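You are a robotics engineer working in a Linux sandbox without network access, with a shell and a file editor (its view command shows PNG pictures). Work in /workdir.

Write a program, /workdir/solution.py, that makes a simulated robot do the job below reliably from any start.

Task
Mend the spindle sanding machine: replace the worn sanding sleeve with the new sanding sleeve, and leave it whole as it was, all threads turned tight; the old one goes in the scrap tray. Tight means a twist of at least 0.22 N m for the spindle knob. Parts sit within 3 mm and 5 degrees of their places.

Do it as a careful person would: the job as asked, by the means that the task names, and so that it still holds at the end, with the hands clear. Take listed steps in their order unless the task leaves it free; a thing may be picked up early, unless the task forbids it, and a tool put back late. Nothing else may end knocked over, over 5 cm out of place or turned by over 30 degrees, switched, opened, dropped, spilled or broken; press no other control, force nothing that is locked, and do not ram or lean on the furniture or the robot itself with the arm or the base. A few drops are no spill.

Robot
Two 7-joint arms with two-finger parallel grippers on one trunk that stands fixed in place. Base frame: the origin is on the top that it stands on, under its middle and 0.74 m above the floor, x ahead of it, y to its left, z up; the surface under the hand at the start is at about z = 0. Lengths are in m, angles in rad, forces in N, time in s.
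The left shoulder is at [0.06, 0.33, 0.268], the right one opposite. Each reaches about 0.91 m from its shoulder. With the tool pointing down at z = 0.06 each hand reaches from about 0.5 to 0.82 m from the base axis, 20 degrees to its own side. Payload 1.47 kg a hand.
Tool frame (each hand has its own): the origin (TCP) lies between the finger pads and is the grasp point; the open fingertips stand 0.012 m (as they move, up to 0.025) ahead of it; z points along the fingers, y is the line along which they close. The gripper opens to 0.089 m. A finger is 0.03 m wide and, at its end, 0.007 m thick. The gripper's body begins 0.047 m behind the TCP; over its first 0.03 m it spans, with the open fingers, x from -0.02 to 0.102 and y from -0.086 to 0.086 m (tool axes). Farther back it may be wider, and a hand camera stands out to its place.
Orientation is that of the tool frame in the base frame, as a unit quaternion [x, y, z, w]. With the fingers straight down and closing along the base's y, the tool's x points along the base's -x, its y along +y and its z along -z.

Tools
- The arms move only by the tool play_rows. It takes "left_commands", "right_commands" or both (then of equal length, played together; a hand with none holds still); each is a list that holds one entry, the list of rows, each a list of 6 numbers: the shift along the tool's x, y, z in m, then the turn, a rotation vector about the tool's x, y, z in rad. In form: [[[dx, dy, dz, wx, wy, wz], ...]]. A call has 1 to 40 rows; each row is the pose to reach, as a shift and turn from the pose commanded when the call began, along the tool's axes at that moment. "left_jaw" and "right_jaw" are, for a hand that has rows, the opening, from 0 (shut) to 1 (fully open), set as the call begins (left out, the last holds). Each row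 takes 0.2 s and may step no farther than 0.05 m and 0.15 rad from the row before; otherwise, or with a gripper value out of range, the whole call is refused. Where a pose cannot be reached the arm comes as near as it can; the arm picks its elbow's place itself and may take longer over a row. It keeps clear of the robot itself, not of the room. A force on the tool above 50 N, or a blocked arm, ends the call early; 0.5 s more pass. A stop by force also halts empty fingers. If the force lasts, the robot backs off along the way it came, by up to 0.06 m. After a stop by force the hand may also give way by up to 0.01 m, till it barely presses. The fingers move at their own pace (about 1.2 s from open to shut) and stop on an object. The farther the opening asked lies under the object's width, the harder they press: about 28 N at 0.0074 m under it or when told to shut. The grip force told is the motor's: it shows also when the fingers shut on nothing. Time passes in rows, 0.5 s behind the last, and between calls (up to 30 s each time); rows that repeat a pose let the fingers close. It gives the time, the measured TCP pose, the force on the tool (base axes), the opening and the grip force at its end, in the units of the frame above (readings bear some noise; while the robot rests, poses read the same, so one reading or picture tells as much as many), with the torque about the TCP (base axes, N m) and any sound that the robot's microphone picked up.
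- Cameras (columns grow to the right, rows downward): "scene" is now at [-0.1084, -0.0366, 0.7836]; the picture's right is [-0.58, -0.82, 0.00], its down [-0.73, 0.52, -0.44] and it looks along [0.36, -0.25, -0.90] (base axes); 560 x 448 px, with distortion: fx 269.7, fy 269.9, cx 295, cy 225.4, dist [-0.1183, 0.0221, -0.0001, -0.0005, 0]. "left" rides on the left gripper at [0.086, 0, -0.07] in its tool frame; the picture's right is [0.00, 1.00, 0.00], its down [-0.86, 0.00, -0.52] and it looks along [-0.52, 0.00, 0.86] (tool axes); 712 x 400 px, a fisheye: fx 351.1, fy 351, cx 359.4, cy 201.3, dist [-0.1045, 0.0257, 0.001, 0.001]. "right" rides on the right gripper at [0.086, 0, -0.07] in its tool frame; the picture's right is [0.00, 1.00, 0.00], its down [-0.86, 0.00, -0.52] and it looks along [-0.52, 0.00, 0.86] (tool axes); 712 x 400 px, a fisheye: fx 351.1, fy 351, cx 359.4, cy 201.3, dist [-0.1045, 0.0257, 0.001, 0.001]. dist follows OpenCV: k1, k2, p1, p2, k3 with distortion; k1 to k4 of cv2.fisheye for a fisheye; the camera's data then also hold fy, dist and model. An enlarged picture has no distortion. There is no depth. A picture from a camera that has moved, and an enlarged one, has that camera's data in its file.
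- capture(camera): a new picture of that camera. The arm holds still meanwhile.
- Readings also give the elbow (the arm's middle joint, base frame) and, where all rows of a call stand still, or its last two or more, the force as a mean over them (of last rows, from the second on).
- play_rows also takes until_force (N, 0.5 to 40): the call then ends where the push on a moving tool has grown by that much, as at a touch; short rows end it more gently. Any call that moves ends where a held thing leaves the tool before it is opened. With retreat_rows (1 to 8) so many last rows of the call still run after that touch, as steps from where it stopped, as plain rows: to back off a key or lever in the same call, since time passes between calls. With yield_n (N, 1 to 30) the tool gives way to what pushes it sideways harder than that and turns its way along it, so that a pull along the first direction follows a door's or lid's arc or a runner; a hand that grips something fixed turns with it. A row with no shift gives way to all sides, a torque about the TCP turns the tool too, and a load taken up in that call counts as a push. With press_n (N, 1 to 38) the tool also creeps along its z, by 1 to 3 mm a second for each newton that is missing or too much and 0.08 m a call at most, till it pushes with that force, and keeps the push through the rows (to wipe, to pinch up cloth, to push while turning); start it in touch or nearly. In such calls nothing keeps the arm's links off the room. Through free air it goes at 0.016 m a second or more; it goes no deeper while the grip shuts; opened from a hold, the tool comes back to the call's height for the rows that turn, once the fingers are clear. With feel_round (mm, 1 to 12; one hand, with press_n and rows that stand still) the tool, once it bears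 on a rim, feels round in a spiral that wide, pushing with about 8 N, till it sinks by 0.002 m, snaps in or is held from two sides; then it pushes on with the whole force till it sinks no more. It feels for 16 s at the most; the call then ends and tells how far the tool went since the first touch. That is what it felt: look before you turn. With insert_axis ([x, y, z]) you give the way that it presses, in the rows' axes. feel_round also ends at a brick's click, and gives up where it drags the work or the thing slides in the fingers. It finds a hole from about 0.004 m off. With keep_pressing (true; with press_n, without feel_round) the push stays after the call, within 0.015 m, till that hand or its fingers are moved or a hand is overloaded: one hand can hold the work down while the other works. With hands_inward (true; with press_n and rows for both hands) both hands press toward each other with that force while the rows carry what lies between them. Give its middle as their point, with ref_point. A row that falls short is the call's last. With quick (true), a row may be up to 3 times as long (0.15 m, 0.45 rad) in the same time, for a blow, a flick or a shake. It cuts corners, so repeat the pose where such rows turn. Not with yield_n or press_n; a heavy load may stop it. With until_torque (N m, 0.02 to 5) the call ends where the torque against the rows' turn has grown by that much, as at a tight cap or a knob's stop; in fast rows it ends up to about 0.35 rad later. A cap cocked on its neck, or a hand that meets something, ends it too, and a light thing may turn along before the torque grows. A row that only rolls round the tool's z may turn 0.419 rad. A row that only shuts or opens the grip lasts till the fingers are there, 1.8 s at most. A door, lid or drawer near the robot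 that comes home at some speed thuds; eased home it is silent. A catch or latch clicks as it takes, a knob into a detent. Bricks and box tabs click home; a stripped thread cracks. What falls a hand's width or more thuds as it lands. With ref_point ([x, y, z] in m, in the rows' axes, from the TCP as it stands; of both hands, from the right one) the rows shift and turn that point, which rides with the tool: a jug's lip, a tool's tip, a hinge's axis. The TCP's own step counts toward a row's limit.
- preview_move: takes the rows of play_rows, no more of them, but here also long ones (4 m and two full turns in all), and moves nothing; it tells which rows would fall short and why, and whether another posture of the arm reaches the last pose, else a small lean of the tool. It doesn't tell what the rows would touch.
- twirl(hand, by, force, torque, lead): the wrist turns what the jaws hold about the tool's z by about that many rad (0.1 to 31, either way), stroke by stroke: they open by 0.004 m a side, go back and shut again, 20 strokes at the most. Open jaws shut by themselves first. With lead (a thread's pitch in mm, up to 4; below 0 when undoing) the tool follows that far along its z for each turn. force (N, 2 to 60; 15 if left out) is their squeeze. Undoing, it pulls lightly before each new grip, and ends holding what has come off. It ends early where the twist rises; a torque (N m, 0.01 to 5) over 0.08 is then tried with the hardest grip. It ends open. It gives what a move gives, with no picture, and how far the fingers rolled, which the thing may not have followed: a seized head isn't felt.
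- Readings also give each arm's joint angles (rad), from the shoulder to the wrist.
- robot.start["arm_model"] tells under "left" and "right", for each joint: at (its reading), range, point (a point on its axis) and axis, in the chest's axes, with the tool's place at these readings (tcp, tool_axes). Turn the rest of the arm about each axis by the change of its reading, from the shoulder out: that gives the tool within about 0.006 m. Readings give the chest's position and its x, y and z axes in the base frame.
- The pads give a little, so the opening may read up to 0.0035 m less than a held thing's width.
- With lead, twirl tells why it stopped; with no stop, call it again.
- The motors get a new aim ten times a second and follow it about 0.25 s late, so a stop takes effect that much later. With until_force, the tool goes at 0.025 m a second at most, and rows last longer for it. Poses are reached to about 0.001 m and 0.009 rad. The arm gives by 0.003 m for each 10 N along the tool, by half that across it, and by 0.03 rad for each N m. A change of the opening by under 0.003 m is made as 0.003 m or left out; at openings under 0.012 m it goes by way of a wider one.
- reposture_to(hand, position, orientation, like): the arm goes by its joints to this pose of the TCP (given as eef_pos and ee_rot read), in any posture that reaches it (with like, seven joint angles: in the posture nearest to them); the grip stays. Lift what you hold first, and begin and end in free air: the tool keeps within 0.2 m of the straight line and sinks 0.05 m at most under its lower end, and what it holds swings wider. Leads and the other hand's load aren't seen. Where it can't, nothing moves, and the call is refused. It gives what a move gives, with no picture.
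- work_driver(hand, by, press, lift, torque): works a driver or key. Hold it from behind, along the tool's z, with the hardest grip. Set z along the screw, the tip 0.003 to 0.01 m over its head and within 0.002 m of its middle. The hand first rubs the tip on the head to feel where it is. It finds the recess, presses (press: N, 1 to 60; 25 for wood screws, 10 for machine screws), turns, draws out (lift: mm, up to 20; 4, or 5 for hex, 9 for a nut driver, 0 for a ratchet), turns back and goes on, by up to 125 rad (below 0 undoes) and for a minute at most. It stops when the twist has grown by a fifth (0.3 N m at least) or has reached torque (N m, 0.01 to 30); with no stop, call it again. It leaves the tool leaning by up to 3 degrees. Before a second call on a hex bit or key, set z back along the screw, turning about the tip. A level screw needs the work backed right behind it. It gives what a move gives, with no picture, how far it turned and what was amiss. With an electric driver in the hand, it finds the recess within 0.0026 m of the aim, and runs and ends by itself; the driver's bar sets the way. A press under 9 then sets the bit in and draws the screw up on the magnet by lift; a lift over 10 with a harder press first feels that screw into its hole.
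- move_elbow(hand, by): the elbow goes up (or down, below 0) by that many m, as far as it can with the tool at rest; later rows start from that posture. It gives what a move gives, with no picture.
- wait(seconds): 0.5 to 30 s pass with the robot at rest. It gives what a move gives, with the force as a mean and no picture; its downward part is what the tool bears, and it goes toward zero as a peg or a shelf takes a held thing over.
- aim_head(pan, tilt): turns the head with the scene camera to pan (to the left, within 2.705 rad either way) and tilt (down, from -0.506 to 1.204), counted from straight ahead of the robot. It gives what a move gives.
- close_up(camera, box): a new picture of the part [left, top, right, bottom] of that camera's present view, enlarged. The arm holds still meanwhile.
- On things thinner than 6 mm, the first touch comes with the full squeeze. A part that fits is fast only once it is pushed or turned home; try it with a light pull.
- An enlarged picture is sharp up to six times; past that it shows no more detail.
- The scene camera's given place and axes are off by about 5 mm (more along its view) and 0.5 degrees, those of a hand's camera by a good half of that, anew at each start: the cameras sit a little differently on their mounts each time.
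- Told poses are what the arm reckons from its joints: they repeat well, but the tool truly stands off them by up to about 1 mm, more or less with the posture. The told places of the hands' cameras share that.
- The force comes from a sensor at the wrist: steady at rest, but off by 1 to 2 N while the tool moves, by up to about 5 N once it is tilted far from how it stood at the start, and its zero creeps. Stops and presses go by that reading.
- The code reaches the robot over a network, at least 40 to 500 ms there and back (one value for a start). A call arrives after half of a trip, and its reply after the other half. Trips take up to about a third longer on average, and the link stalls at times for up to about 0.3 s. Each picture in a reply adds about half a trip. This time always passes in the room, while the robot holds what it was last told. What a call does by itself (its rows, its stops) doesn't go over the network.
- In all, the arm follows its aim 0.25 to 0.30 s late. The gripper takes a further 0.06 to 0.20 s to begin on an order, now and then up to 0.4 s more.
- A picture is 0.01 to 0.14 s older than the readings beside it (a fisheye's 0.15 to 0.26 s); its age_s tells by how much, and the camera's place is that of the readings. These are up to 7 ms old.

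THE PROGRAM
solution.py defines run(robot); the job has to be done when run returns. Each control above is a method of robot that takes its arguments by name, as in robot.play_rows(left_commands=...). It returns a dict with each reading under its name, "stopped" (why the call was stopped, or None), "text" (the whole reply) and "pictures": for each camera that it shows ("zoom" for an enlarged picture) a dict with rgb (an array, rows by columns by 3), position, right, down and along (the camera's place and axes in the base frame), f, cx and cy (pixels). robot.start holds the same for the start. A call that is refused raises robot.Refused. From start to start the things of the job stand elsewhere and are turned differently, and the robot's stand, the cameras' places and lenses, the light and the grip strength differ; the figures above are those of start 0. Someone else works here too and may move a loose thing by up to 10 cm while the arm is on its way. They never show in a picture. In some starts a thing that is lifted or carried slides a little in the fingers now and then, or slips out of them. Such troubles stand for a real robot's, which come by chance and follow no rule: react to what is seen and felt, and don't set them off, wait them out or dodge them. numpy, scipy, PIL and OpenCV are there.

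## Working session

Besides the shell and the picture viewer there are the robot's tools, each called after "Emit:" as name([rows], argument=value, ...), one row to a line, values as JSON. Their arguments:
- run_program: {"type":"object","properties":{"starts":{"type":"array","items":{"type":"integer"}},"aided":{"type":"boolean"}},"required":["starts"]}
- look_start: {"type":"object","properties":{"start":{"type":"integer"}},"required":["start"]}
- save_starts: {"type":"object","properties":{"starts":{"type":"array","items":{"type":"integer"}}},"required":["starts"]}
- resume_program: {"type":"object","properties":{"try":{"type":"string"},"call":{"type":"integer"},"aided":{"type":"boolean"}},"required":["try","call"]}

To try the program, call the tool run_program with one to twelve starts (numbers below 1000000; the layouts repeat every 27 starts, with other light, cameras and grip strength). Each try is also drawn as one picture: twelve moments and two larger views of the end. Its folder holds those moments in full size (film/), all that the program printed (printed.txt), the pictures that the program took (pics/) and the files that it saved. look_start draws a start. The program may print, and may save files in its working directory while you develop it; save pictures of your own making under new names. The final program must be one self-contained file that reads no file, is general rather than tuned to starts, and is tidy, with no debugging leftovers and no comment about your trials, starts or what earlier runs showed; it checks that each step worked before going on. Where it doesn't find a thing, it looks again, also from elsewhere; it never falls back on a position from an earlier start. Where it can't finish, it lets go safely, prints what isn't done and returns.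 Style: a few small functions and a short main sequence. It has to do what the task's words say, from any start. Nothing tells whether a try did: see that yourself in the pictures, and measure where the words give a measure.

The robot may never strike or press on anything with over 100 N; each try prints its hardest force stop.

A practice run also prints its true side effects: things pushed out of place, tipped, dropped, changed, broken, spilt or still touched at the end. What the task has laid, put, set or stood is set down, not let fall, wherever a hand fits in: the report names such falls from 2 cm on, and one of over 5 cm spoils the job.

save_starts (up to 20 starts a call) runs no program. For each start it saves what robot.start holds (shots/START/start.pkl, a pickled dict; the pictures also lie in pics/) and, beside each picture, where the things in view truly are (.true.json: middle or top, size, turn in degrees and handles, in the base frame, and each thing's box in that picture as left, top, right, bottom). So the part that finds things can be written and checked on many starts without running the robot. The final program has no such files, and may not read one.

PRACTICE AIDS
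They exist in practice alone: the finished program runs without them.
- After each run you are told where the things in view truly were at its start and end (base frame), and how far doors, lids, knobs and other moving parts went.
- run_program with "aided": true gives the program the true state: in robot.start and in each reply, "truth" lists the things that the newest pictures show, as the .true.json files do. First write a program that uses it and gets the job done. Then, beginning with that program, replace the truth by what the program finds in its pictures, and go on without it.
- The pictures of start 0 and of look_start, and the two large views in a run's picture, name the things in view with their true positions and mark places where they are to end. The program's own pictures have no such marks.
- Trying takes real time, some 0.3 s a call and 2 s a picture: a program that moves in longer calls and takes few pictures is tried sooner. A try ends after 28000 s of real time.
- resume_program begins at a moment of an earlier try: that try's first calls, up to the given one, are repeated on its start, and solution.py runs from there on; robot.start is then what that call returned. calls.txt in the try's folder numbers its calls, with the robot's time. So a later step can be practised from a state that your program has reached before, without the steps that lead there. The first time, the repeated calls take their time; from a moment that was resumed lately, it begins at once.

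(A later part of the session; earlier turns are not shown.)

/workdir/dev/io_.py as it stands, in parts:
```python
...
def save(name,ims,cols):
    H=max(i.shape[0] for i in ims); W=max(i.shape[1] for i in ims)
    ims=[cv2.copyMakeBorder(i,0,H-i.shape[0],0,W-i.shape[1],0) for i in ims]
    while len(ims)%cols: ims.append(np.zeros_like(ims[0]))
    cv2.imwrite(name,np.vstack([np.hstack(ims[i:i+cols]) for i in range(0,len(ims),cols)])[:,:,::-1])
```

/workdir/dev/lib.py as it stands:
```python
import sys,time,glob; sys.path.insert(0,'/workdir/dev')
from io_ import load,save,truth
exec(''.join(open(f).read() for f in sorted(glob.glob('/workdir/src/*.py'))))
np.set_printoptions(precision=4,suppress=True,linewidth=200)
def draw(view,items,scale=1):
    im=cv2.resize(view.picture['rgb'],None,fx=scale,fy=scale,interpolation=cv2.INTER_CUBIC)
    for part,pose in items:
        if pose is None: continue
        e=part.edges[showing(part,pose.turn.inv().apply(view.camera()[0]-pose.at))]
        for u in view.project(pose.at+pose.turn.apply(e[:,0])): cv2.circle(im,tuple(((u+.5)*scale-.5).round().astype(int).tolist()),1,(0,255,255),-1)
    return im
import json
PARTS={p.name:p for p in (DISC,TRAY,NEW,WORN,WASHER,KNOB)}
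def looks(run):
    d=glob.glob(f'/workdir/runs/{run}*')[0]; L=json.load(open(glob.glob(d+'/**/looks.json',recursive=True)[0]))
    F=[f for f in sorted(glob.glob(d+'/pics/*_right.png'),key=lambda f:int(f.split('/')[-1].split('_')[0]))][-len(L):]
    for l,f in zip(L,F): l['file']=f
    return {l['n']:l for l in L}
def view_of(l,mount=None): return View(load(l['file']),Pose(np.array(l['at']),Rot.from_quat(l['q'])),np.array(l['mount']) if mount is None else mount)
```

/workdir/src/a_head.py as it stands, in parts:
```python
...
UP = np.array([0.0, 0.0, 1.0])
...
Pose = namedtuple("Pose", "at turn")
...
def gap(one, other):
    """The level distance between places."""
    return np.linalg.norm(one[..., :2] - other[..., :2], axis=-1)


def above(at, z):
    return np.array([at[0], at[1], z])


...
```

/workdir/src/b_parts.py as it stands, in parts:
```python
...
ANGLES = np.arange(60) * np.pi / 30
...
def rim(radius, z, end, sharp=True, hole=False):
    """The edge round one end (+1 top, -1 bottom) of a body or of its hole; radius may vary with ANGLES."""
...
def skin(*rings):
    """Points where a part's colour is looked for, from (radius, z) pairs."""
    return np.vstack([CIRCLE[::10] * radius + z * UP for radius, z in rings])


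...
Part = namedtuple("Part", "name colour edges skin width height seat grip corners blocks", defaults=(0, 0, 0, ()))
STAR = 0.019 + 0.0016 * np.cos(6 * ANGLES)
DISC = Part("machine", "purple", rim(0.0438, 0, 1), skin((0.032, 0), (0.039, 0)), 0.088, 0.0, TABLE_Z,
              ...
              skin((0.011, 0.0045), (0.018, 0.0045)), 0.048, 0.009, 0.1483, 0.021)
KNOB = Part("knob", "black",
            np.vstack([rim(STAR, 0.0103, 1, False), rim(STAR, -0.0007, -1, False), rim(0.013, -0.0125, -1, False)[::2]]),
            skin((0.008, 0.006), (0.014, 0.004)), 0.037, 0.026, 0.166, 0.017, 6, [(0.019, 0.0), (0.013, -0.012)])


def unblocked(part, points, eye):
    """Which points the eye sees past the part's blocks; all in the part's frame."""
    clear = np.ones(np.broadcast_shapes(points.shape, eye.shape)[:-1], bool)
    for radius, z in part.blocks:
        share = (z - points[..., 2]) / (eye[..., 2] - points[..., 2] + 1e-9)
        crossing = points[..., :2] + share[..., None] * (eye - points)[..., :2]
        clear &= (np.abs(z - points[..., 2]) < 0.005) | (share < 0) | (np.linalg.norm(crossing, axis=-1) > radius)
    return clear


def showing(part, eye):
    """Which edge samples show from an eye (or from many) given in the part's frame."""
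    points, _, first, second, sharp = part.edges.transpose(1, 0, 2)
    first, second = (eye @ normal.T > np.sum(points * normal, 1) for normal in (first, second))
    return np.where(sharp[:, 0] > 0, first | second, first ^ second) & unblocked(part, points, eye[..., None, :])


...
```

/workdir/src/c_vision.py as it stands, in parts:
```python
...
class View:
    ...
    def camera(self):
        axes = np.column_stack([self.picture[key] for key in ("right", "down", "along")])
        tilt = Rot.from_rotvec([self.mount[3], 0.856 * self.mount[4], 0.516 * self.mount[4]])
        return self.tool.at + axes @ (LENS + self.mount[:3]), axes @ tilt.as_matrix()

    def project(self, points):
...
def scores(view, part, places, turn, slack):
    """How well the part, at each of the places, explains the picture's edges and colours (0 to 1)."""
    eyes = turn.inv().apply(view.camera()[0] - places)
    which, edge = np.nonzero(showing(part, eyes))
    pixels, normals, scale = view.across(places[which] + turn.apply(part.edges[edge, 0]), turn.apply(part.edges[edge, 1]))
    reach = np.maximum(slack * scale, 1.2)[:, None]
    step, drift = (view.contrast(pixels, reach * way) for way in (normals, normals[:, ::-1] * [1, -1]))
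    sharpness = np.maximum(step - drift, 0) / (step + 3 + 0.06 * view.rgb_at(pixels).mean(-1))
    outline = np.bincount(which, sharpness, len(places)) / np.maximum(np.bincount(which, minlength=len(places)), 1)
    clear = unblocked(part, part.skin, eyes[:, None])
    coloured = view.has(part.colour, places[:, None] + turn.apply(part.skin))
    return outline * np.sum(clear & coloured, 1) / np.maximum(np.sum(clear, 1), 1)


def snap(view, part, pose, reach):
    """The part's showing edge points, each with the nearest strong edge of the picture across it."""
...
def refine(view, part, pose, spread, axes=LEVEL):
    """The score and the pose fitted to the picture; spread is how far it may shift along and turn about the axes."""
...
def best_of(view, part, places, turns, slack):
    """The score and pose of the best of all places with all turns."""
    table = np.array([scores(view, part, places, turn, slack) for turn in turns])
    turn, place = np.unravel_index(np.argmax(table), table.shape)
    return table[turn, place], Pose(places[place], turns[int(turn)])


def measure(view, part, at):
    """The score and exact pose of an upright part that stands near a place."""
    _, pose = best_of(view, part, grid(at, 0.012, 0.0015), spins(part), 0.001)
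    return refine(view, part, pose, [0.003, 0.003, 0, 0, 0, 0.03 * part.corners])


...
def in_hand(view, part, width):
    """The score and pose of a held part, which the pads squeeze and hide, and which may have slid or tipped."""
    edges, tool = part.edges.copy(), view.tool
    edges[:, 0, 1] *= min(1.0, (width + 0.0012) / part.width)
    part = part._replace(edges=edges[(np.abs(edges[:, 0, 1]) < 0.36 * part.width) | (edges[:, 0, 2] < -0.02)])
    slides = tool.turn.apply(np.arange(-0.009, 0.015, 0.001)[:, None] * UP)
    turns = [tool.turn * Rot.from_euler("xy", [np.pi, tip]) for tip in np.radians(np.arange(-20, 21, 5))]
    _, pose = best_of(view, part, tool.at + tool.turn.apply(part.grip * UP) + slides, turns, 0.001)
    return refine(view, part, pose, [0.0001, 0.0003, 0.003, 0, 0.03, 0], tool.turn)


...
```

Emit:
run_program(starts=[40,41,42,43,44,45,46,47,48,49], aided=true)

```text
start 40: the program ran to its end; ended at 129 s after 59 calls; force stops 0; side effects: none; picture: runs/031_start40/film.png
truly, at the start (base frame, m): new sanding sleeve middle [0.206, 0.031, 0.038], turned -124.0 degrees; drum washer middle [0.24, -0.195, 0.149], turned -90.0 degrees; spindle knob middle [0.24, -0.195, 0.166], turned -90.0 degrees; worn sanding sleeve middle [0.24, -0.195, 0.106], turned -90.0 degrees; sleeve tray top [0.225, -0.525, 0.004], turned -88.0 degrees; spindle sanding machine middle [0.241, -0.195, 0.085], turned -90.0 degrees; sander leaflet middle [0.554, -0.115, 0.133], turned -82.0 degrees; scrap tray middle [0.225, -0.525, 0.015], turned -88.0 degrees
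truly, at the end (base frame, m): new sanding sleeve middle [0.208, 0.031, 0.038], turned -126.0 degrees; drum washer middle [0.24, -0.195, 0.149], turned -90.0 degrees; spindle knob middle [0.24, -0.195, 0.166], turned -90.0 degrees; worn sanding sleeve middle [0.24, -0.195, 0.106], turned -90.0 degrees; sleeve tray top [0.225, -0.525, 0.004], turned -88.0 degrees; spindle sanding machine middle [0.241, -0.195, 0.085], turned -90.0 degrees; smooth mallet cheek middle [0.21, 0.277, 0.01], turned -93.0 degrees; mallet core block middle [0.348, 0.282, 0.01], turned -96.0 degrees; sander leaflet middle [0.554, -0.115, 0.133], turned -82.0 degrees
0 34.1 [1 1 0]/0 [1 0 0]/0 [1 0 0]/0 [1 0 0]/0 [1 0 0]/0 [1 0 0]/0 [0 1 0]/0
1 64.7 [1 0 0]/0 [0 0 0]/0 [1 1 1]/0 [1 0 0]/0 [0 0 0]/1 [1 0 0]/1 [1 1 0]/1
2 94.6 [1 0 0]/0 [1 1 0]/0 [0 0 0]/0 [0 0 0]/0 [ 0 0 -1]/0 [0 0 0]/0 [1 0 0]/0
3 124.6 [0 1 0]/0 [0 1 0]/0 [-1 0 0]/0 [-1 0 0]/0 [-1 0 0]/0 [0 1 0]/0 [-1 1 0]/0

start 41: the program ran to its end; ended at 130 s after 59 calls; force stops 0; side effects: none; picture: runs/031_start41/film.png
truly, at the start (base frame, m): new sanding sleeve middle [0.374, -0.066, 0.038], turned -107.0 degrees; drum washer middle [0.29, -0.295, 0.149], turned -90.0 degrees; spindle knob middle [0.29, -0.295, 0.166], turned -90.0 degrees; worn sanding sleeve middle [0.29, -0.295, 0.106], turned -90.0 degrees; sleeve tray top [0.275, -0.625, 0.004], turned -88.0 degrees; sander leaflet middle [0.568, -0.198, 0.133], turned -95.0 degrees; spindle sanding machine middle [0.291, -0.295, 0.085], turned -90.0 degrees; mallet core block middle [0.398, 0.182, 0.01], turned -96.0 degrees; smooth mallet cheek middle [0.26, 0.177, 0.01], turned -93.0 degrees
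truly, at the end (base frame, m): new sanding sleeve middle [0.373, -0.066, 0.038], turned -95.0 degrees; drum washer middle [0.29, -0.295, 0.149], turned -90.0 degrees; spindle knob middle [0.29, -0.295, 0.166], turned -90.0 degrees; worn sanding sleeve middle [0.29, -0.295, 0.106], turned -90.0 degrees; sleeve tray top [0.275, -0.625, 0.004], turned -88.0 degrees; sander leaflet middle [0.568, -0.198, 0.133], turned -95.0 degrees; spindle sanding machine middle [0.291, -0.295, 0.085], turned -90.0 degrees; mallet core block middle [0.398, 0.182, 0.01], turned -96.0 degrees; smooth mallet cheek middle [0.26, 0.177, 0.01], turned -93.0 degrees
0 33.5 [-1 0 0]/0 [-1 0 0]/0 [-1 0 1]/0 [-1 0 0]/0 [-1 0 0]/0 [-1 0 1]/0 [-1 0 1]/0
1 64.1 [1 0 0]/0 [1 0 0]/0 [1 0 0]/0 [1 0 1]/0 [2 0 1]/0 [1 0 0]/0 [2 0 1]/0
2 94.9 [0 0 0]/0 [0 0 0]/0 [ 0 -1 0]/0 [-1 0 0]/0 [-2 0 0]/1 [-3 0 1]/1 [-3 -1 1]/1
3 125.5 [1 0 0]/0 [1 0 0]/0 [1 0 0]/0 [0 0 0]/0 [1 0 0]/0 [1 0 1]/0 [1 0 1]/0

start 42: the program ran to its end; ended at 142 s after 59 calls; force stops 0; side effects: none; picture: runs/031_start42/film.png
truly, at the start (base frame, m): new sanding sleeve middle [0.204, -0.002, 0.038], turned -134.0 degrees; drum washer middle [0.24, -0.195, 0.149], turned -90.0 degrees; spindle knob middle [0.24, -0.195, 0.166], turned -90.0 degrees; worn sanding sleeve middle [0.24, -0.195, 0.106], turned -90.0 degrees; sleeve tray top [0.225, -0.525, 0.004], turned -88.0 degrees; sander leaflet middle [0.511, -0.168, 0.133], turned -101.0 degrees; spindle sanding machine middle [0.241, -0.195, 0.085], turned -90.0 degrees
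truly, at the end (base frame, m): new sanding sleeve middle [0.203, -0.001, 0.038], turned -128.0 degrees; drum washer middle [0.24, -0.195, 0.149], turned -90.0 degrees; spindle knob middle [0.24, -0.195, 0.166], turned -90.0 degrees; worn sanding sleeve middle [0.24, -0.195, 0.106], turned -90.0 degrees; sleeve tray top [0.225, -0.525, 0.004], turned -88.0 degrees; spindle sanding machine middle [0.241, -0.195, 0.085], turned -90.0 degrees; smooth mallet cheek middle [0.21, 0.277, 0.01], turned -93.0 degrees; mallet core block middle [0.348, 0.282, 0.01], turned -96.0 degrees; sander leaflet middle [0.511, -0.168, 0.133], turned -101.0 degrees
0 37.7 [ 0 -1 0]/0 [0 0 0]/0 [0 0 0]/0 [0 0 1]/0 [ 0 -1 1]/0 [1 0 1]/0 [0 0 0]/0
1 70.7 [-1 -1 0]/0 [-1 -1 1]/0 [0 0 0]/0 [-1 -1 0]/0 [0 0 1]/1 [-1 -1 0]/1 [ 0 -1 0]/1
2 103.7 [0 0 0]/0 [0 0 1]/0 [0 0 0]/0 [1 0 1]/1 [2 0 1]/1 [1 0 0]/1 [ 1 -1 0]/1
3 137.0 [0 0 0]/0 [1 0 1]/0 [1 0 0]/0 [ 1 -1 0]/0 [0 0 0]/0 [1 0 0]/0 [0 0 0]/0

start 43: the program ran to its end; ended at 140 s after 59 calls; force stops 0; side effects: none; picture: runs/031_start43/film.png
truly, at the start (base frame, m): new sanding sleeve middle [0.121, -0.117, 0.038], turned 178.0 degrees; drum washer middle [0.29, -0.245, 0.149], turned -90.0 degrees; spindle knob middle [0.29, -0.245, 0.166], turned -90.0 degrees; worn sanding sleeve middle [0.29, -0.245, 0.106], turned -90.0 degrees; sleeve tray top [0.275, -0.575, 0.004], turned -88.0 degrees; spindle sanding machine middle [0.291, -0.245, 0.085], turned -90.0 degrees; scrap tray middle [0.275, -0.575, 0.015], turned -88.0 degrees; sander leaflet middle [0.544, -0.305, 0.133], turned -84.0 degrees
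truly, at the end (base frame, m): new sanding sleeve middle [0.122, -0.115, 0.038], turned 179.0 degrees; drum washer middle [0.29, -0.245, 0.149], turned -90.0 degrees; spindle knob middle [0.29, -0.245, 0.166], turned -90.0 degrees; worn sanding sleeve middle [0.29, -0.245, 0.106], turned -90.0 degrees; sleeve tray top [0.275, -0.575, 0.004], turned -88.0 degrees; spindle sanding machine middle [0.291, -0.245, 0.085], turned -90.0 degrees; smooth mallet cheek middle [0.26, 0.227, 0.01], turned -93.0 degrees; mallet core block middle [0.398, 0.232, 0.01], turned -96.0 degrees
0 36.5 [1 0 0]/0 [ 1 0 -1]/0 [1 0 0]/0 [1 0 4]/1 [1 1 4]/1 [ 1 1 10]/0 [1 0 9]/0
1 68.8 [0 0 0]/0 [-1 0 1]/0 [0 0 0]/0 [0 0 0]/0 [0 0 0]/0 [-1 0 2]/0 [0 0 3]/0
2 102.0 [0 0 0]/0 [0 0 1]/0 [0 0 0]/0 [0 0 0]/0 [0 0 0]/0 [-1 0 4]/0 [0 0 4]/0
3 135.1 [ 1 -1 0]/0 [0 1 0]/0 [0 0 0]/0 [1 0 1]/0 [0 0 0]/0 [0 0 0]/0 [0 0 0]/0

start 44: the program ran to its end; ended at 36 s after 15 calls; force stops 0; side effects: none; picture: runs/031_start44/film.png
truly, at the start (base frame, m): new sanding sleeve middle [0.234, 0.184, 0.038], turned -141.0 degrees; drum washer middle [0.24, -0.195, 0.149], turned -90.0 degrees; spindle knob middle [0.24, -0.195, 0.166], turned -90.0 degrees; worn sanding sleeve middle [0.24, -0.195, 0.106], turned -90.0 degrees; sleeve tray top [0.225, -0.525, 0.004], turned -88.0 degrees; sander leaflet middle [0.525, -0.077, 0.133], turned -92.0 degrees; spindle sanding machine middle [0.241, -0.195, 0.085], turned -90.0 degrees
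truly, at the end (base frame, m): new sanding sleeve middle [0.248, 0.117, 0.021], turned -154.0 degrees; drum washer middle [0.24, -0.195, 0.149], turned -90.0 degrees; spindle knob middle [0.24, -0.195, 0.166], turned -90.0 degrees; worn sanding sleeve middle [0.24, -0.195, 0.106], turned -90.0 degrees; sleeve tray top [0.225, -0.525, 0.004], turned -88.0 degrees; spindle sanding machine middle [0.241, -0.195, 0.085], turned -90.0 degrees; sander leaflet middle [0.525, -0.077, 0.133], turned -92.0 degrees; smooth mallet cheek middle [0.21, 0.277, 0.01], turned -93.0 degrees; mallet core block middle [0.348, 0.282, 0.01], turned -96.0 degrees
0 32.3 [1 0 0]/0 [2 0 0]/0 [2 0 0]/0 [1 0 0]/0
the new sleeve slipped out of the fingers 32.3 stopped in row 6 (right hand): the held thing left the tool; the commanded pose is now the measured one [ 0.2835 -0.0023  0.2694] 0.0384 stopped in row 6 (right hand): the held thing left the tool; the commanded pose is now the measured one
new [0.248, 0.117, 0.021]/90 drum[0.24, -0.195, 0.149]/0 spin[0.24, -0.195, 0.166]/0 worn[0.24, -0.195, 0.106]/0

start 45: the program ran to its end; ended at 137 s after 59 calls; force stops 0; side effects: none; picture: runs/031_start45/film.png
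truly, at the start (base frame, m): new sanding sleeve middle [0.059, 0.105, 0.038], turned -41.0 degrees; drum washer middle [0.166, -0.11, 0.149], turned -45.0 degrees; spindle knob middle [0.166, -0.11, 0.166], turned -45.0 degrees; worn sanding sleeve middle [0.166, -0.11, 0.106], turned -45.0 degrees; sleeve tray top [0.389, -0.354, 0.004], turned -43.0 degrees; scrap tray middle [0.389, -0.354, 0.015], turned -43.0 degrees; sander leaflet middle [0.394, 0.065, 0.133], turned -31.0 degrees
truly, at the end (base frame, m): new sanding sleeve middle [0.061, 0.104, 0.038], turned -43.0 degrees; drum washer middle [0.166, -0.11, 0.149], turned -45.0 degrees; spindle knob middle [0.166, -0.11, 0.166], turned -45.0 degrees; worn sanding sleeve middle [0.166, -0.11, 0.106], turned -45.0 degrees; sleeve tray top [0.389, -0.354, 0.004], turned -43.0 degrees; spindle sanding machine middle [0.167, -0.109, 0.085], turned -45.0 degrees; mallet core block middle [-0.095, 0.304, 0.01], turned -51.0 degrees; smooth mallet cheek middle [-0.189, 0.203, 0.01], turned -48.0 degrees; sander leaflet middle [0.394, 0.065, 0.133], turned -31.0 degrees
0 37.0 [-1 0 1]/0 [-1 0 1]/0 [-1 0 1]/0 [0 0 1]/0 [0 0 2]/0 [-1 0 1]/0 [0 0 1]/0
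1 69.0 [0 1 0]/0 [-1 0 0]/0 [-1 0 0]/0 [0 0 0]/0 [0 0 0]/0 [-1 0 1]/0 [0 0 0]/0
2 100.8 [ 0 0 -1]/0 [0 0 0]/0 [0 0 0]/0 [0 0 0]/0 [0 0 0]/0 [0 0 0]/0 [0 0 0]/1
3 132.7 [0 0 0]/0 [-1 0 0]/0 [-1 0 0]/0 [-1 0 0]/0 [-1 0 0]/0 [0 0 0]/1 [0 0 0]/1

start 46: the program ran to its end; ended at 152 s after 59 calls; force stops 0; side effects: none; picture: runs/031_start46/film.png
truly, at the start (base frame, m): new sanding sleeve middle [0.1, 0.005, 0.038], turned 167.0 degrees; drum washer middle [0.29, -0.245, 0.149], turned -90.0 degrees; spindle knob middle [0.29, -0.245, 0.166], turned -90.0 degrees; worn sanding sleeve middle [0.29, -0.245, 0.106], turned -90.0 degrees; sleeve tray top [0.275, -0.575, 0.004], turned -88.0 degrees; sander leaflet middle [0.567, -0.281, 0.133], turned -83.0 degrees; spindle sanding machine middle [0.291, -0.245, 0.085], turned -90.0 degrees; mallet core block middle [0.398, 0.232, 0.01], turned -96.0 degrees
truly, at the end (base frame, m): new sanding sleeve middle [0.101, 0.004, 0.038], turned 160.0 degrees; drum washer middle [0.29, -0.245, 0.149], turned -90.0 degrees; spindle knob middle [0.29, -0.245, 0.166], turned -90.0 degrees; worn sanding sleeve middle [0.29, -0.245, 0.106], turned -90.0 degrees; sleeve tray top [0.275, -0.575, 0.004], turned -88.0 degrees; smooth mallet cheek middle [0.26, 0.227, 0.01], turned -93.0 degrees; spindle sanding machine middle [0.291, -0.245, 0.085], turned -90.0 degrees; mallet core block middle [0.398, 0.232, 0.01], turned -96.0 degrees
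0 39.6 [0 0 0]/0 [0 0 1]/0 [1 1 1]/0 [1 0 1]/0 [1 0 0]/0 [0 1 0]/0 [0 0 1]/0
1 75.2 [0 0 0]/0 [0 0 1]/1 [0 0 0]/1 [-1 0 1]/1 [0 0 0]/0 [-1 0 0]/0 [-1 0 0]/0
2 111.1 [0 0 1]/0 [-1 0 1]/0 [-1 0 0]/0 [-1 0 0]/0 [-1 -1 1]/0 [-1 0 0]/0 [-1 0 0]/0
3 147.1 [0 0 0]/0 [0 0 1]/0 [0 0 0]/0 [0 1 1]/0 [0 0 0]/0 [0 0 0]/0 [-1 0 0]/0

start 47: the program ran to its end; ended at 142 s after 59 calls; force stops 0; side effects: none; picture: runs/031_start47/film.png
truly, at the start (base frame, m): new sanding sleeve middle [0.4, -0.053, 0.038], turned -38.0 degrees; drum washer middle [0.24, -0.195, 0.149], turned -90.0 degrees; spindle knob middle [0.24, -0.195, 0.166], turned -90.0 degrees; worn sanding sleeve middle [0.24, -0.195, 0.106], turned -90.0 degrees; sleeve tray top [0.225, -0.525, 0.004], turned -88.0 degrees; sander leaflet middle [0.561, -0.2, 0.133], turned -87.0 degrees; spindle sanding machine middle [0.241, -0.195, 0.085], turned -90.0 degrees
truly, at the end (base frame, m): new sanding sleeve middle [0.403, -0.054, 0.038], turned -36.0 degrees; drum washer middle [0.24, -0.195, 0.149], turned -90.0 degrees; spindle knob middle [0.24, -0.195, 0.166], turned -90.0 degrees; worn sanding sleeve middle [0.24, -0.195, 0.106], turned -90.0 degrees; sleeve tray top [0.225, -0.525, 0.004], turned -88.0 degrees; sander leaflet middle [0.561, -0.2, 0.133], turned -87.0 degrees; spindle sanding machine middle [0.241, -0.195, 0.085], turned -90.0 degrees; mallet core block middle [0.348, 0.282, 0.01], turned -96.0 degrees; smooth mallet cheek middle [0.21, 0.277, 0.01], turned -93.0 degrees
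0 36.5 [ 1 0 -1]/0 [2 0 0]/0 [ 1 -1 0]/0 [ 1 0 -1]/0 [2 0 0]/0 [1 0 0]/0 [1 0 0]/0
1 69.6 [1 0 0]/0 [0 0 1]/0 [1 1 0]/0 [1 0 0]/0 [0 0 1]/1 [1 0 0]/1 [0 0 0]/1
2 103.3 [0 0 0]/0 [1 0 0]/0 [0 1 0]/0 [ 0 0 -1]/0 [ 0 0 -1]/0 [ 0 0 -1]/0 [1 0 0]/0
3 137.1 [0 0 0]/0 [1 0 0]/0 [1 1 1]/0 [1 0 1]/0 [1 0 1]/0 [1 0 0]/0 [1 0 0]/0

start 48: the program ran to its end; ended at 138 s after 59 calls; force stops 0; side effects: none; picture: runs/031_start48/film.png
truly, at the start (base frame, m): new sanding sleeve middle [0.224, 0.025, 0.038], turned 105.0 degrees; drum washer middle [0.24, -0.195, 0.149], turned -90.0 degrees; spindle knob middle [0.24, -0.195, 0.166], turned -90.0 degrees; worn sanding sleeve middle [0.24, -0.195, 0.106], turned -90.0 degrees; sleeve tray top [0.225, -0.525, 0.004], turned -88.0 degrees; sander leaflet middle [0.492, -0.162, 0.133], turned -94.0 degrees; spindle sanding machine middle [0.241, -0.195, 0.085], turned -90.0 degrees
truly, at the end (base frame, m): new sanding sleeve middle [0.226, 0.027, 0.038], turned 110.0 degrees; drum washer middle [0.24, -0.195, 0.149], turned -90.0 degrees; spindle knob middle [0.24, -0.195, 0.166], turned -90.0 degrees; worn sanding sleeve middle [0.24, -0.195, 0.106], turned -90.0 degrees; sleeve tray top [0.225, -0.525, 0.004], turned -88.0 degrees; spindle sanding machine middle [0.241, -0.195, 0.085], turned -90.0 degrees; smooth mallet cheek middle [0.21, 0.277, 0.01], turned -93.0 degrees; mallet core block middle [0.348, 0.282, 0.01], turned -96.0 degrees; sander leaflet middle [0.492, -0.162, 0.133], turned -94.0 degrees
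0 35.8 [0 0 0]/0 [0 0 0]/0 [0 0 0]/0 [ 1 -1 0]/0 [0 0 0]/1 [0 0 0]/0 [0 0 1]/0
1 68.8 [0 0 0]/0 [1 0 0]/0 [1 0 1]/1 [2 0 1]/1 [1 0 0]/1 [1 1 1]/1 [ 1 -1 0]/1
2 100.9 [1 0 0]/0 [ 1 -1 0]/0 [1 0 0]/0 [1 0 0]/0 [1 0 1]/0 [1 0 0]/0 [1 0 0]/0
3 133.3 [0 0 0]/0 [0 0 1]/0 [-1 0 0]/0 [0 0 0]/0 [0 0 0]/0 [0 0 0]/0 [0 0 1]/0

start 49: the program ran to its end; ended at 142 s after 59 calls; force stops 0; side effects: none; picture: runs/031_start49/film.png
truly, at the start (base frame, m): new sanding sleeve middle [0.263, 0.165, 0.038], turned 16.0 degrees; drum washer middle [0.24, -0.195, 0.149], turned -90.0 degrees; spindle knob middle [0.24, -0.195, 0.166], turned -90.0 degrees; worn sanding sleeve middle [0.24, -0.195, 0.106], turned -90.0 degrees; sleeve tray top [0.225, -0.525, 0.004], turned -88.0 degrees; sander leaflet middle [0.553, -0.218, 0.133], turned -92.0 degrees; spindle sanding machine middle [0.241, -0.195, 0.085], turned -90.0 degrees
truly, at the end (base frame, m): new sanding sleeve middle [0.261, 0.167, 0.038], turned 18.0 degrees; drum washer middle [0.24, -0.195, 0.149], turned -90.0 degrees; spindle knob middle [0.24, -0.195, 0.166], turned -90.0 degrees; worn sanding sleeve middle [0.24, -0.195, 0.106], turned -90.0 degrees; sleeve tray top [0.225, -0.525, 0.004], turned -88.0 degrees; smooth mallet cheek middle [0.21, 0.277, 0.01], turned -93.0 degrees; mallet core block middle [0.348, 0.282, 0.01], turned -96.0 degrees; mallet handle middle [0.355, 0.505, 0.009], turned -89.0 degrees; spindle sanding machine middle [0.241, -0.195, 0.085], turned -90.0 degrees
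0 38.5 [2 0 0]/0 [ 1 -1 1]/0 [2 0 1]/0 [1 0 0]/0 [2 0 0]/0 [ 2 -1 1]/0 [ 2 -1 0]/0
1 71.5 [ 1 -1 0]/0 [ 0 -1 0]/0 [ 1 -1 0]/0 [ 0 -1 0]/0 [0 0 1]/0 [1 0 1]/0 [1 0 0]/0
2 104.5 [ 0 -1 0]/0 [ 0 -1 1]/0 [ 0 -1 1]/0 [0 0 1]/0 [0 0 1]/1 [0 0 0]/0 [0 0 1]/0
3 137.8 [ 0 -1 0]/0 [ 0 -1 0]/0 [-1 -1 0]/0 [ 0 -1 1]/0 [ 0 -1 0]/0 [0 0 0]/1 [0 0 0]/1
```

```bash
cd /workdir; cat > dev/t14.py <<'E'
exec(open('dev/lib.py').read())
D=[]
for run in ('024_start1','024_start2','024_start4','024_start5'):
    L=looks(run); groups={}
    for n,l in L.items():
        if l['held']=='knob': groups.setdefault(n>150,[]).append(l)
    for g in groups.values():
        rel=np.mean([Rot.from_quat(l['q']).inv().apply(np.array([t for t in l['truth'] if 'knob' in t['name']][0]['centre'])-l['at']) for l in g],0)
        for l in g[-2:]: D.append((view_of(l),rel,l['width'],run))
print(len(D))
def model(x):
    c=np.cos(6*ANGLES); c2=np.cos(12*ANGLES)
    return KNOB._replace(edges=np.vstack([rim(x[0]+x[1]*c+x[2]*c2,x[3],1,False),rim(x[4]+x[1]*c+x[2]*c2,x[5],-1,False),rim(x[6],x[7],-1,False)[::2]]),blocks=[(0.019,0.0),(0.013,-0.012)])
x0=np.array([.019,.0016,0,.0103,.019,-.0007,.013,-.0125]); x=x0.copy()
def pose(v,rel): return Pose(v.tool.at+v.tool.turn.apply(rel),v.tool.turn*Rot.from_euler('x',np.pi))
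def keep(P): return np.abs(P.edges[:,0,1])<0.42*0.037
for reach in (.002,.001,.0006,.0005):
    P=model(x); K=keep(P); M=[]
    for v,rel,w,_ in D:
        p=pose(v,rel); Q=P._replace(edges=P.edges[K]); m=showing(Q,p.turn.inv().apply(v.camera()[0]-p.at)); M.append((m,)+snap(v,Q,p,reach)[1:])
    def f(z):
        E=model(z[:8]).edges[K]; r=[]
        for i,((v,rel,w,_),(m,px,nn)) in enumerate(zip(D,M)):
            p=pose(v,rel+z[8+3*i:11+3*i]); r.append(np.sum((v.project(p.at+p.turn.apply(E[m,0]))-px)*nn,1)/(reach/3))
        return np.r_[np.concatenate(r),(z[:8]-x0)/.001,z[8:]/.0002]
    z=least_squares(f,np.r_[x,np.zeros(3*len(D))],x_scale=.001,loss='cauchy').x; x=z[:8]; print(x*1e3)
P=model(x)
def in_hand2(view, part, sx, cut):
    edges, tool = part.edges.copy(), view.tool
    part = part._replace(edges=edges[(np.abs(edges[:, 0, 1]) < cut * part.width)])
    slides = tool.turn.apply(np.arange(-0.009, 0.02, 0.001)[:, None] * UP)
    turns = [tool.turn * Rot.from_euler("xy", [np.pi, tip]) for tip in np.radians(np.arange(-20, 21, 5))]
    _, pose = best_of(view, part, tool.at + tool.turn.apply(part.grip * UP) + slides, turns, 0.001)
    return refine(view, part, pose, [sx, 0.0003, 0.003, 0, 0.03, 0], tool.turn)
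for sx,cut in ((.0001,.42),(.0005,.42),(.003,.42),(.003,.46)):
    out=[]
    for v,rel,w,_ in D:
        s,p=in_hand2(v,P,sx,cut); inv=v.tool.turn.inv(); d=(inv.apply(p.at-v.tool.at)-rel)*1e3
        out.append(f"{d[0]:.1f},{d[2]:.1f},{np.degrees(inv.apply(p.turn.apply(UP))[0]):.0f}")
    print(sx,cut,' '.join(out))
ims=[]
for v,rel,w,_ in D[::3][:4]:
    v.picture['rgb']=(255*(v.picture['rgb']/255)**0.55).astype(np.uint8); ims.append(draw(v,[(P,pose(v,rel))],3)[620:1080,880:1280])
save('dev/v.png',ims,4)
E
python3 dev/t14.py
```

```text
14
[ 18.978    1.7375   0.1269  11.0866  25.774    8.0372  12.4403 -12.7539]
[ 19.4317   1.8097  -0.1148  10.7534  22.5235   3.2613  12.4999 -12.6099]
[ 19.2794   1.875   -0.0915  10.7857  24.3315   5.7901  12.4934 -12.7342]
[ 19.4262   1.937   -0.1724  10.7066  24.4747   6.0605  12.4829 -12.6892]
0.0001 0.42 -0.3,0.6,0 -0.2,0.3,1 -0.4,0.4,-0 -0.3,0.3,0 -0.6,-2.0,-11 -0.6,0.3,0 -0.1,-0.5,0 -0.1,-0.6,0 0.3,0.0,0 0.3,0.0,0 -1.2,0.8,0 -1.2,0.8,0 1.2,0.3,1 1.3,0.8,2
0.0005 0.42 0.3,0.1,0 0.6,-0.5,0 -0.7,0.7,0 -0.4,0.5,0 0.3,-2.7,-12 -0.4,0.1,0 -0.1,-0.6,0 -0.1,-0.6,0 0.5,-0.2,0 0.3,-0.0,0 -0.6,0.1,-0 -0.6,0.2,-0 1.5,-0.0,1 2.0,0.1,1
0.003 0.42 0.4,-0.0,0 0.8,-0.7,0 -0.7,0.7,0 -0.5,0.5,0 1.0,-3.3,-12 -0.3,-0.0,-0 -0.1,-0.6,0 -0.0,-0.6,0 0.5,-0.2,-0 0.4,-0.1,0 -0.4,-0.0,-0 -0.5,0.1,-0 1.6,-0.1,1 2.4,-0.3,1
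0.003 0.46 0.3,0.1,-0 0.6,-0.5,0 -0.9,0.9,0 -0.6,0.7,0 0.8,-3.0,-12 -0.5,0.2,-0 -0.1,-0.5,0 -0.1,-0.5,0 3.1,-6.2,-19 0.3,0.0,0 -0.5,0.1,-0 -0.6,0.2,-0 1.4,0.0,1 2.2,-0.1,1
```

View /workdir/dev/v.png

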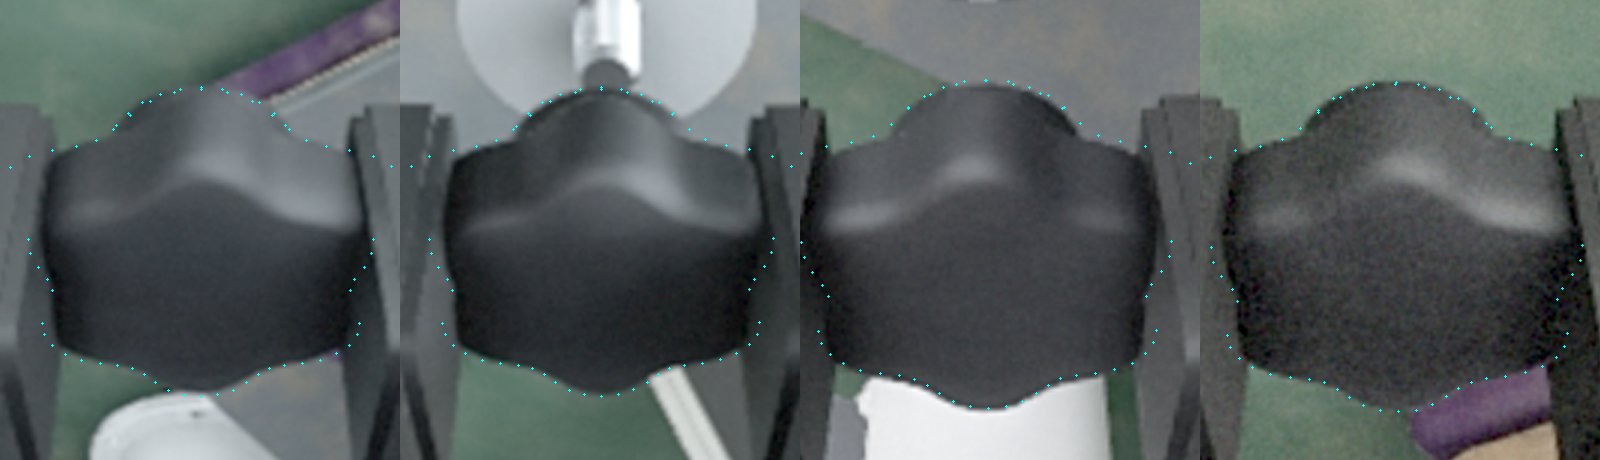

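```bash
cd /workdir; sed -i 's/rim(x\[4\]+x\[1\]\*c+x\[2\]\*c2,x\[5\]/rim(x[0]+x[1]*c,x[5]/; s/rim(x\[0\]+x\[1\]\*c+x\[2\]\*c2,x\[3\]/rim(x[0]+x[1]*c,x[3]/; s/((.0001,.42),(.0005,.42),(.003,.42),(.003,.46))/((.0001,.36),(.0001,.42),(.0005,.42),(.003,.42))/' dev/t14.py; python3 dev/t14.py
```

```text
14
[ 24.8108   1.7869  -0.       6.6699  19.       6.701   12.4209 -12.7295]
[ 23.8364   1.9473  -0.       7.4729  19.       5.415   12.5219 -12.4533]
[ 24.3984   2.0365   0.       6.911   19.       6.0924  12.47   -12.6429]
[ 24.563    2.0766  -0.       6.8154  19.       6.4103  12.4979 -12.5185]
0.0001 0.36 -0.3,1.1,1 -0.2,0.6,1 -0.4,0.7,-0 -0.3,0.7,-0 -0.7,0.5,0 -0.7,0.6,0 -0.1,-0.3,0 -0.1,-0.3,0 0.3,0.1,0 0.2,0.2,0 -1.3,1.1,0 -1.3,1.1,0 1.1,0.6,1 1.3,1.0,2
0.0001 0.42 -0.3,0.9,0 -0.2,0.5,1 -0.4,0.6,-0 -0.3,0.6,-0 -0.6,0.4,0 -0.6,0.6,0 -0.1,-0.4,0 -0.1,-0.4,0 0.3,-0.0,0 0.3,0.2,0 -1.3,1.1,0 -1.3,1.1,0 1.2,0.5,1 1.3,0.8,2
0.0005 0.42 0.2,0.4,0 0.7,-0.5,0 -0.8,1.0,0 -0.7,1.0,0 -0.2,-0.0,0 -0.4,0.3,-0 -0.1,-0.4,0 -0.0,-0.5,0 0.9,-0.6,-0 0.5,-0.0,-0 -0.6,0.3,-0 -0.6,0.4,-0 1.3,0.3,1 2.6,-0.6,1
0.003 0.42 0.5,0.0,0 1.0,-0.8,0 -1.0,1.2,0 -0.8,1.1,0 0.2,-0.5,-0 -0.4,0.2,-0 -0.1,-0.4,0 0.0,-0.6,0 1.0,-0.8,-0 0.4,-0.0,-0 -0.5,0.2,-0 -0.5,0.2,-0 1.4,0.2,1 3.2,-1.3,1
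```

```bash
cd /workdir; cat > dev/sub.py <<'E'
def sub(f,a,b):
    f='/workdir/'+f; s=open(f).read(); assert s.count(a)==1,(f,a[:60],s.count(a)); open(f,'w').write(s.replace(a,b))
E
python3 - <<'E'
import sys; sys.path.insert(0,'/workdir/dev')
from sub import sub
sub('src/b_parts.py','''def unblocked(part, points, eye):
    """Which points the eye sees past the part's blocks; all in the part's frame."""
    clear = np.ones(np.broadcast_shapes(points.shape, eye.shape)[:-1], bool)
    for radius, z in part.blocks:
        share = (z - points[..., 2]) / (eye[..., 2] - points[..., 2] + 1e-9)
        crossing = points[..., :2] + share[..., None] * (eye - points)[..., :2]
        clear &= (np.abs(z - points[..., 2]) < 0.005) | (share < 0) | (np.linalg.norm(crossing, axis=-1) > radius)
    return clear
''','''def unblocked(part, points, eye):
    """For which points the line of sight misses the part's blocks; all in the part's frame."""
    clear = np.ones(np.broadcast_shapes(points.shape, eye.shape)[:-1], bool)
    for radius, z in part.blocks:
        share = (z - points[..., 2]) / (eye[..., 2] - points[..., 2] + 1e-9)
        crossing = points[..., :2] + share[..., None] * (eye - points)[..., :2]
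        clear &= (np.abs(z - points[..., 2]) < 0.005) | (np.linalg.norm(crossing, axis=-1) > radius - 0.002 * (share < 0) * (z == 0))
    return clear
''')
sub('src/c_vision.py','clear = unblocked(part, part.skin, eyes[:, None])','clear = unblocked(part, part.skin, eyes[:, None]) | (part.name != "machine")')
E
sed -i 's/(0.013,-0.012)\])/(0.0125,-0.0125)])/' dev/t14.py; python3 dev/t14.py
```

```text
14
[ 18.6349   1.5381   0.      11.3314  19.      -0.6653  12.4334 -12.7497]
[ 18.4063   1.5472   0.      11.5404  19.      -0.8534  12.4966 -12.5644]
[ 18.2791   1.5478   0.      11.6249  19.      -1.0071  12.3945 -12.7199]
[ 18.103    1.5444  -0.      11.7728  19.      -1.2028  12.3925 -12.6875]
0.0001 0.36 -0.2,0.6,0 -0.2,0.3,0 -0.3,0.4,-1 -0.3,0.4,-0 -0.5,0.1,-1 -0.6,0.5,0 -0.1,-0.5,0 -0.1,-0.5,-0 0.4,-0.2,-1 0.3,0.1,-0 -1.2,0.9,1 -1.2,0.9,1 1.3,-0.3,-3 1.3,1.0,0
0.0001 0.42 -0.2,0.7,1 -0.2,0.5,2 -0.3,0.4,-1 -0.3,0.4,-0 -0.6,0.4,2 -0.6,0.5,0 -0.1,-0.5,0 -0.1,-0.5,0 0.4,0.0,0 0.3,0.1,0 -1.2,0.9,1 -1.2,0.9,1 1.3,-0.2,-2 1.3,1.0,0
0.0005 0.42 0.4,0.1,-0 0.6,-0.4,1 -0.5,0.5,-1 -0.3,0.4,-0 -0.3,0.1,1 -0.5,0.3,0 0.0,-0.6,0 -0.0,-0.6,0 0.7,-0.4,-0 0.5,-0.1,0 -0.4,0.2,0 -0.5,0.3,0 1.7,-0.6,-3 1.7,0.6,0
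0.003 0.42 0.5,-0.0,-0 0.9,-0.7,1 -0.5,0.6,-1 -0.3,0.4,-0 -0.2,-0.0,1 -0.4,0.2,0 0.0,-0.6,-0 0.0,-0.6,-0 0.8,-0.4,-0 0.5,-0.1,-0 -0.3,0.0,0 -0.4,0.1,0 1.8,-0.6,-2 2.5,-0.4,0
```

```bash
cd /workdir; python3 - <<'E'
import sys; sys.path.insert(0,'/workdir/dev')
from sub import sub
sub('src/b_parts.py','< 0.005) | (np.linalg.norm(crossing, axis=-1) > radius - 0.002 * (share < 0) * (z == 0))','< 0.011) | (np.linalg.norm(crossing, axis=-1) > radius)')
sub('src/c_vision.py',' | (part.name != "machine")','')
s=open('src/b_parts.py').read(); i=s.index('KNOB = Part'); j=s.index('def unblocked')
s=s[:i]+'''KNOB = Part("knob", "black",
            np.vstack([rim(STAR, 0.0107, 1, False), rim(STAR, -0.0007, -1, False), rim(0.0125, -0.0127, -1, False)]),
            skin((0.006, -0.0015), (0.012, -0.0015)), 0.037, 0.026, 0.166, 0.017, 6, [(0.019, 0.0), (0.0125, -0.0124)])


'''+s[j:]
open('src/b_parts.py','w').write(s)
sub('src/b_parts.py','STAR = 0.019 +','STAR = 0.0189 +')
sub('src/c_vision.py','np.arange(-0.009, 0.015, 0.001)','np.arange(-0.009, 0.022, 0.001)')
sub('src/c_vision.py','[0.0001, 0.0003, 0.003, 0, 0.03, 0]','[0.0005, 0.0003, 0.003, 0, 0.03, 0]')
E
cat > dev/t15.py <<'E'
exec(open('dev/lib.py').read())
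def T(l,k): return np.array([t for t in l['truth'] if k in t['name']][0]['centre'])
for run in ('024_start1','024_start2','024_start4','024_start5'):
    L=looks(run); out={}
    for n,l in L.items():
        v=view_of(l)
        if l['held']:
            part=PARTS[l['held']]; s,p=in_hand(v,part,l['width']); inv=v.tool.turn.inv(); d=inv.apply(p.at-T(l,l['held'].split()[0]))*1e3
            out.setdefault(l['held'],[]).append(f"{s:.1f}:{d[0]:.1f},{d[2]:.1f},{np.degrees(inv.apply(p.turn.apply(UP))[0]):.0f}")
        elif n>16 and any('knob' in t['name'] for t in l['truth']) and gap(T(l,'knob'),v.tool.at)<0.02:
            k=T(l,'knob'); s,p=measure(v,KNOB,above(k,0.166 if k[2]>.1 else .013)); d=(p.at-k)*1e3
            out.setdefault('free',[]).append(f"{s:.1f}:{d[0]:.1f},{d[1]:.1f}")
    for k,o in out.items(): print(run[-1],k,' '.join(o))
E
python3 dev/t15.py
```

```text
1 free 0.8:0.2,0.0 0.7:0.0,-0.1 0.6:-0.5,0.2 0.7:0.1,0.1 0.8:0.9,0.2 0.7:0.9,0.5
1 knob 0.6:1.0,-0.6,0 0.7:0.8,-1.3,0 0.8:-0.2,0.0,-0 0.8:0.1,-0.5,-0
1 washer 0.8:-0.0,0.1,0 0.8:0.2,0.1,0 0.9:-0.1,0.6,1 0.7:0.4,0.7,-0 0.7:0.3,0.6,-0
1 worn sleeve 0.7:-1.1,1.0,-1 0.8:-2.3,2.3,-1
1 new sleeve 0.8:0.4,-1.2,0 0.8:1.4,-1.4,0
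2 free 0.8:-0.5,0.2 0.7:-0.1,-0.4 0.6:-1.3,-1.3 0.7:-0.1,-0.4 0.9:-0.6,-0.3 0.8:-0.2,0.1
2 knob 0.7:0.2,-1.2,-0 0.8:0.0,-0.2,-0 0.8:0.0,-1.7,-1 0.8:0.9,-1.2,-0
2 washer 0.8:-1.0,0.6,1 0.9:-0.1,0.7,1 0.7:-0.8,0.9,0 0.8:-0.5,0.4,0
2 worn sleeve 0.7:-1.8,1.2,-1 0.7:-2.3,1.2,-1
2 new sleeve 0.8:0.1,-1.1,0 0.7:-0.6,-1.3,0
4 free 0.8:0.0,-0.0 0.7:-0.3,-0.5 0.7:-1.0,-0.7 0.7:-0.3,-0.5 0.8:-0.4,0.5 0.7:0.1,0.5
4 knob 0.7:1.1,-1.1,-0 0.8:0.7,-0.9,-1 0.8:0.1,-0.8,-1 0.8:-0.2,-0.5,-1
4 washer 0.8:0.2,-0.1,-0 0.8:-0.6,-0.2,0 0.7:0.1,0.3,-0 0.8:0.4,0.3,-0
4 worn sleeve 0.7:-1.5,1.6,-1 0.7:-2.0,1.2,-1
4 new sleeve 0.8:-1.0,0.6,-0 0.8:-0.7,1.1,-0
5 free 0.8:0.5,1.1 0.7:0.2,1.3
5 knob 0.6:1.9,-1.0,-1 0.7:2.4,-0.3,1
5 washer 0.7:1.5,0.1,-0 0.8:1.0,0.0,-0
5 worn sleeve 0.7:-0.1,1.5,-0 0.7:-1.4,1.4,-0
5 new sleeve 0.8:1.1,-0.6,-0 0.8:0.9,-1.0,-0
```

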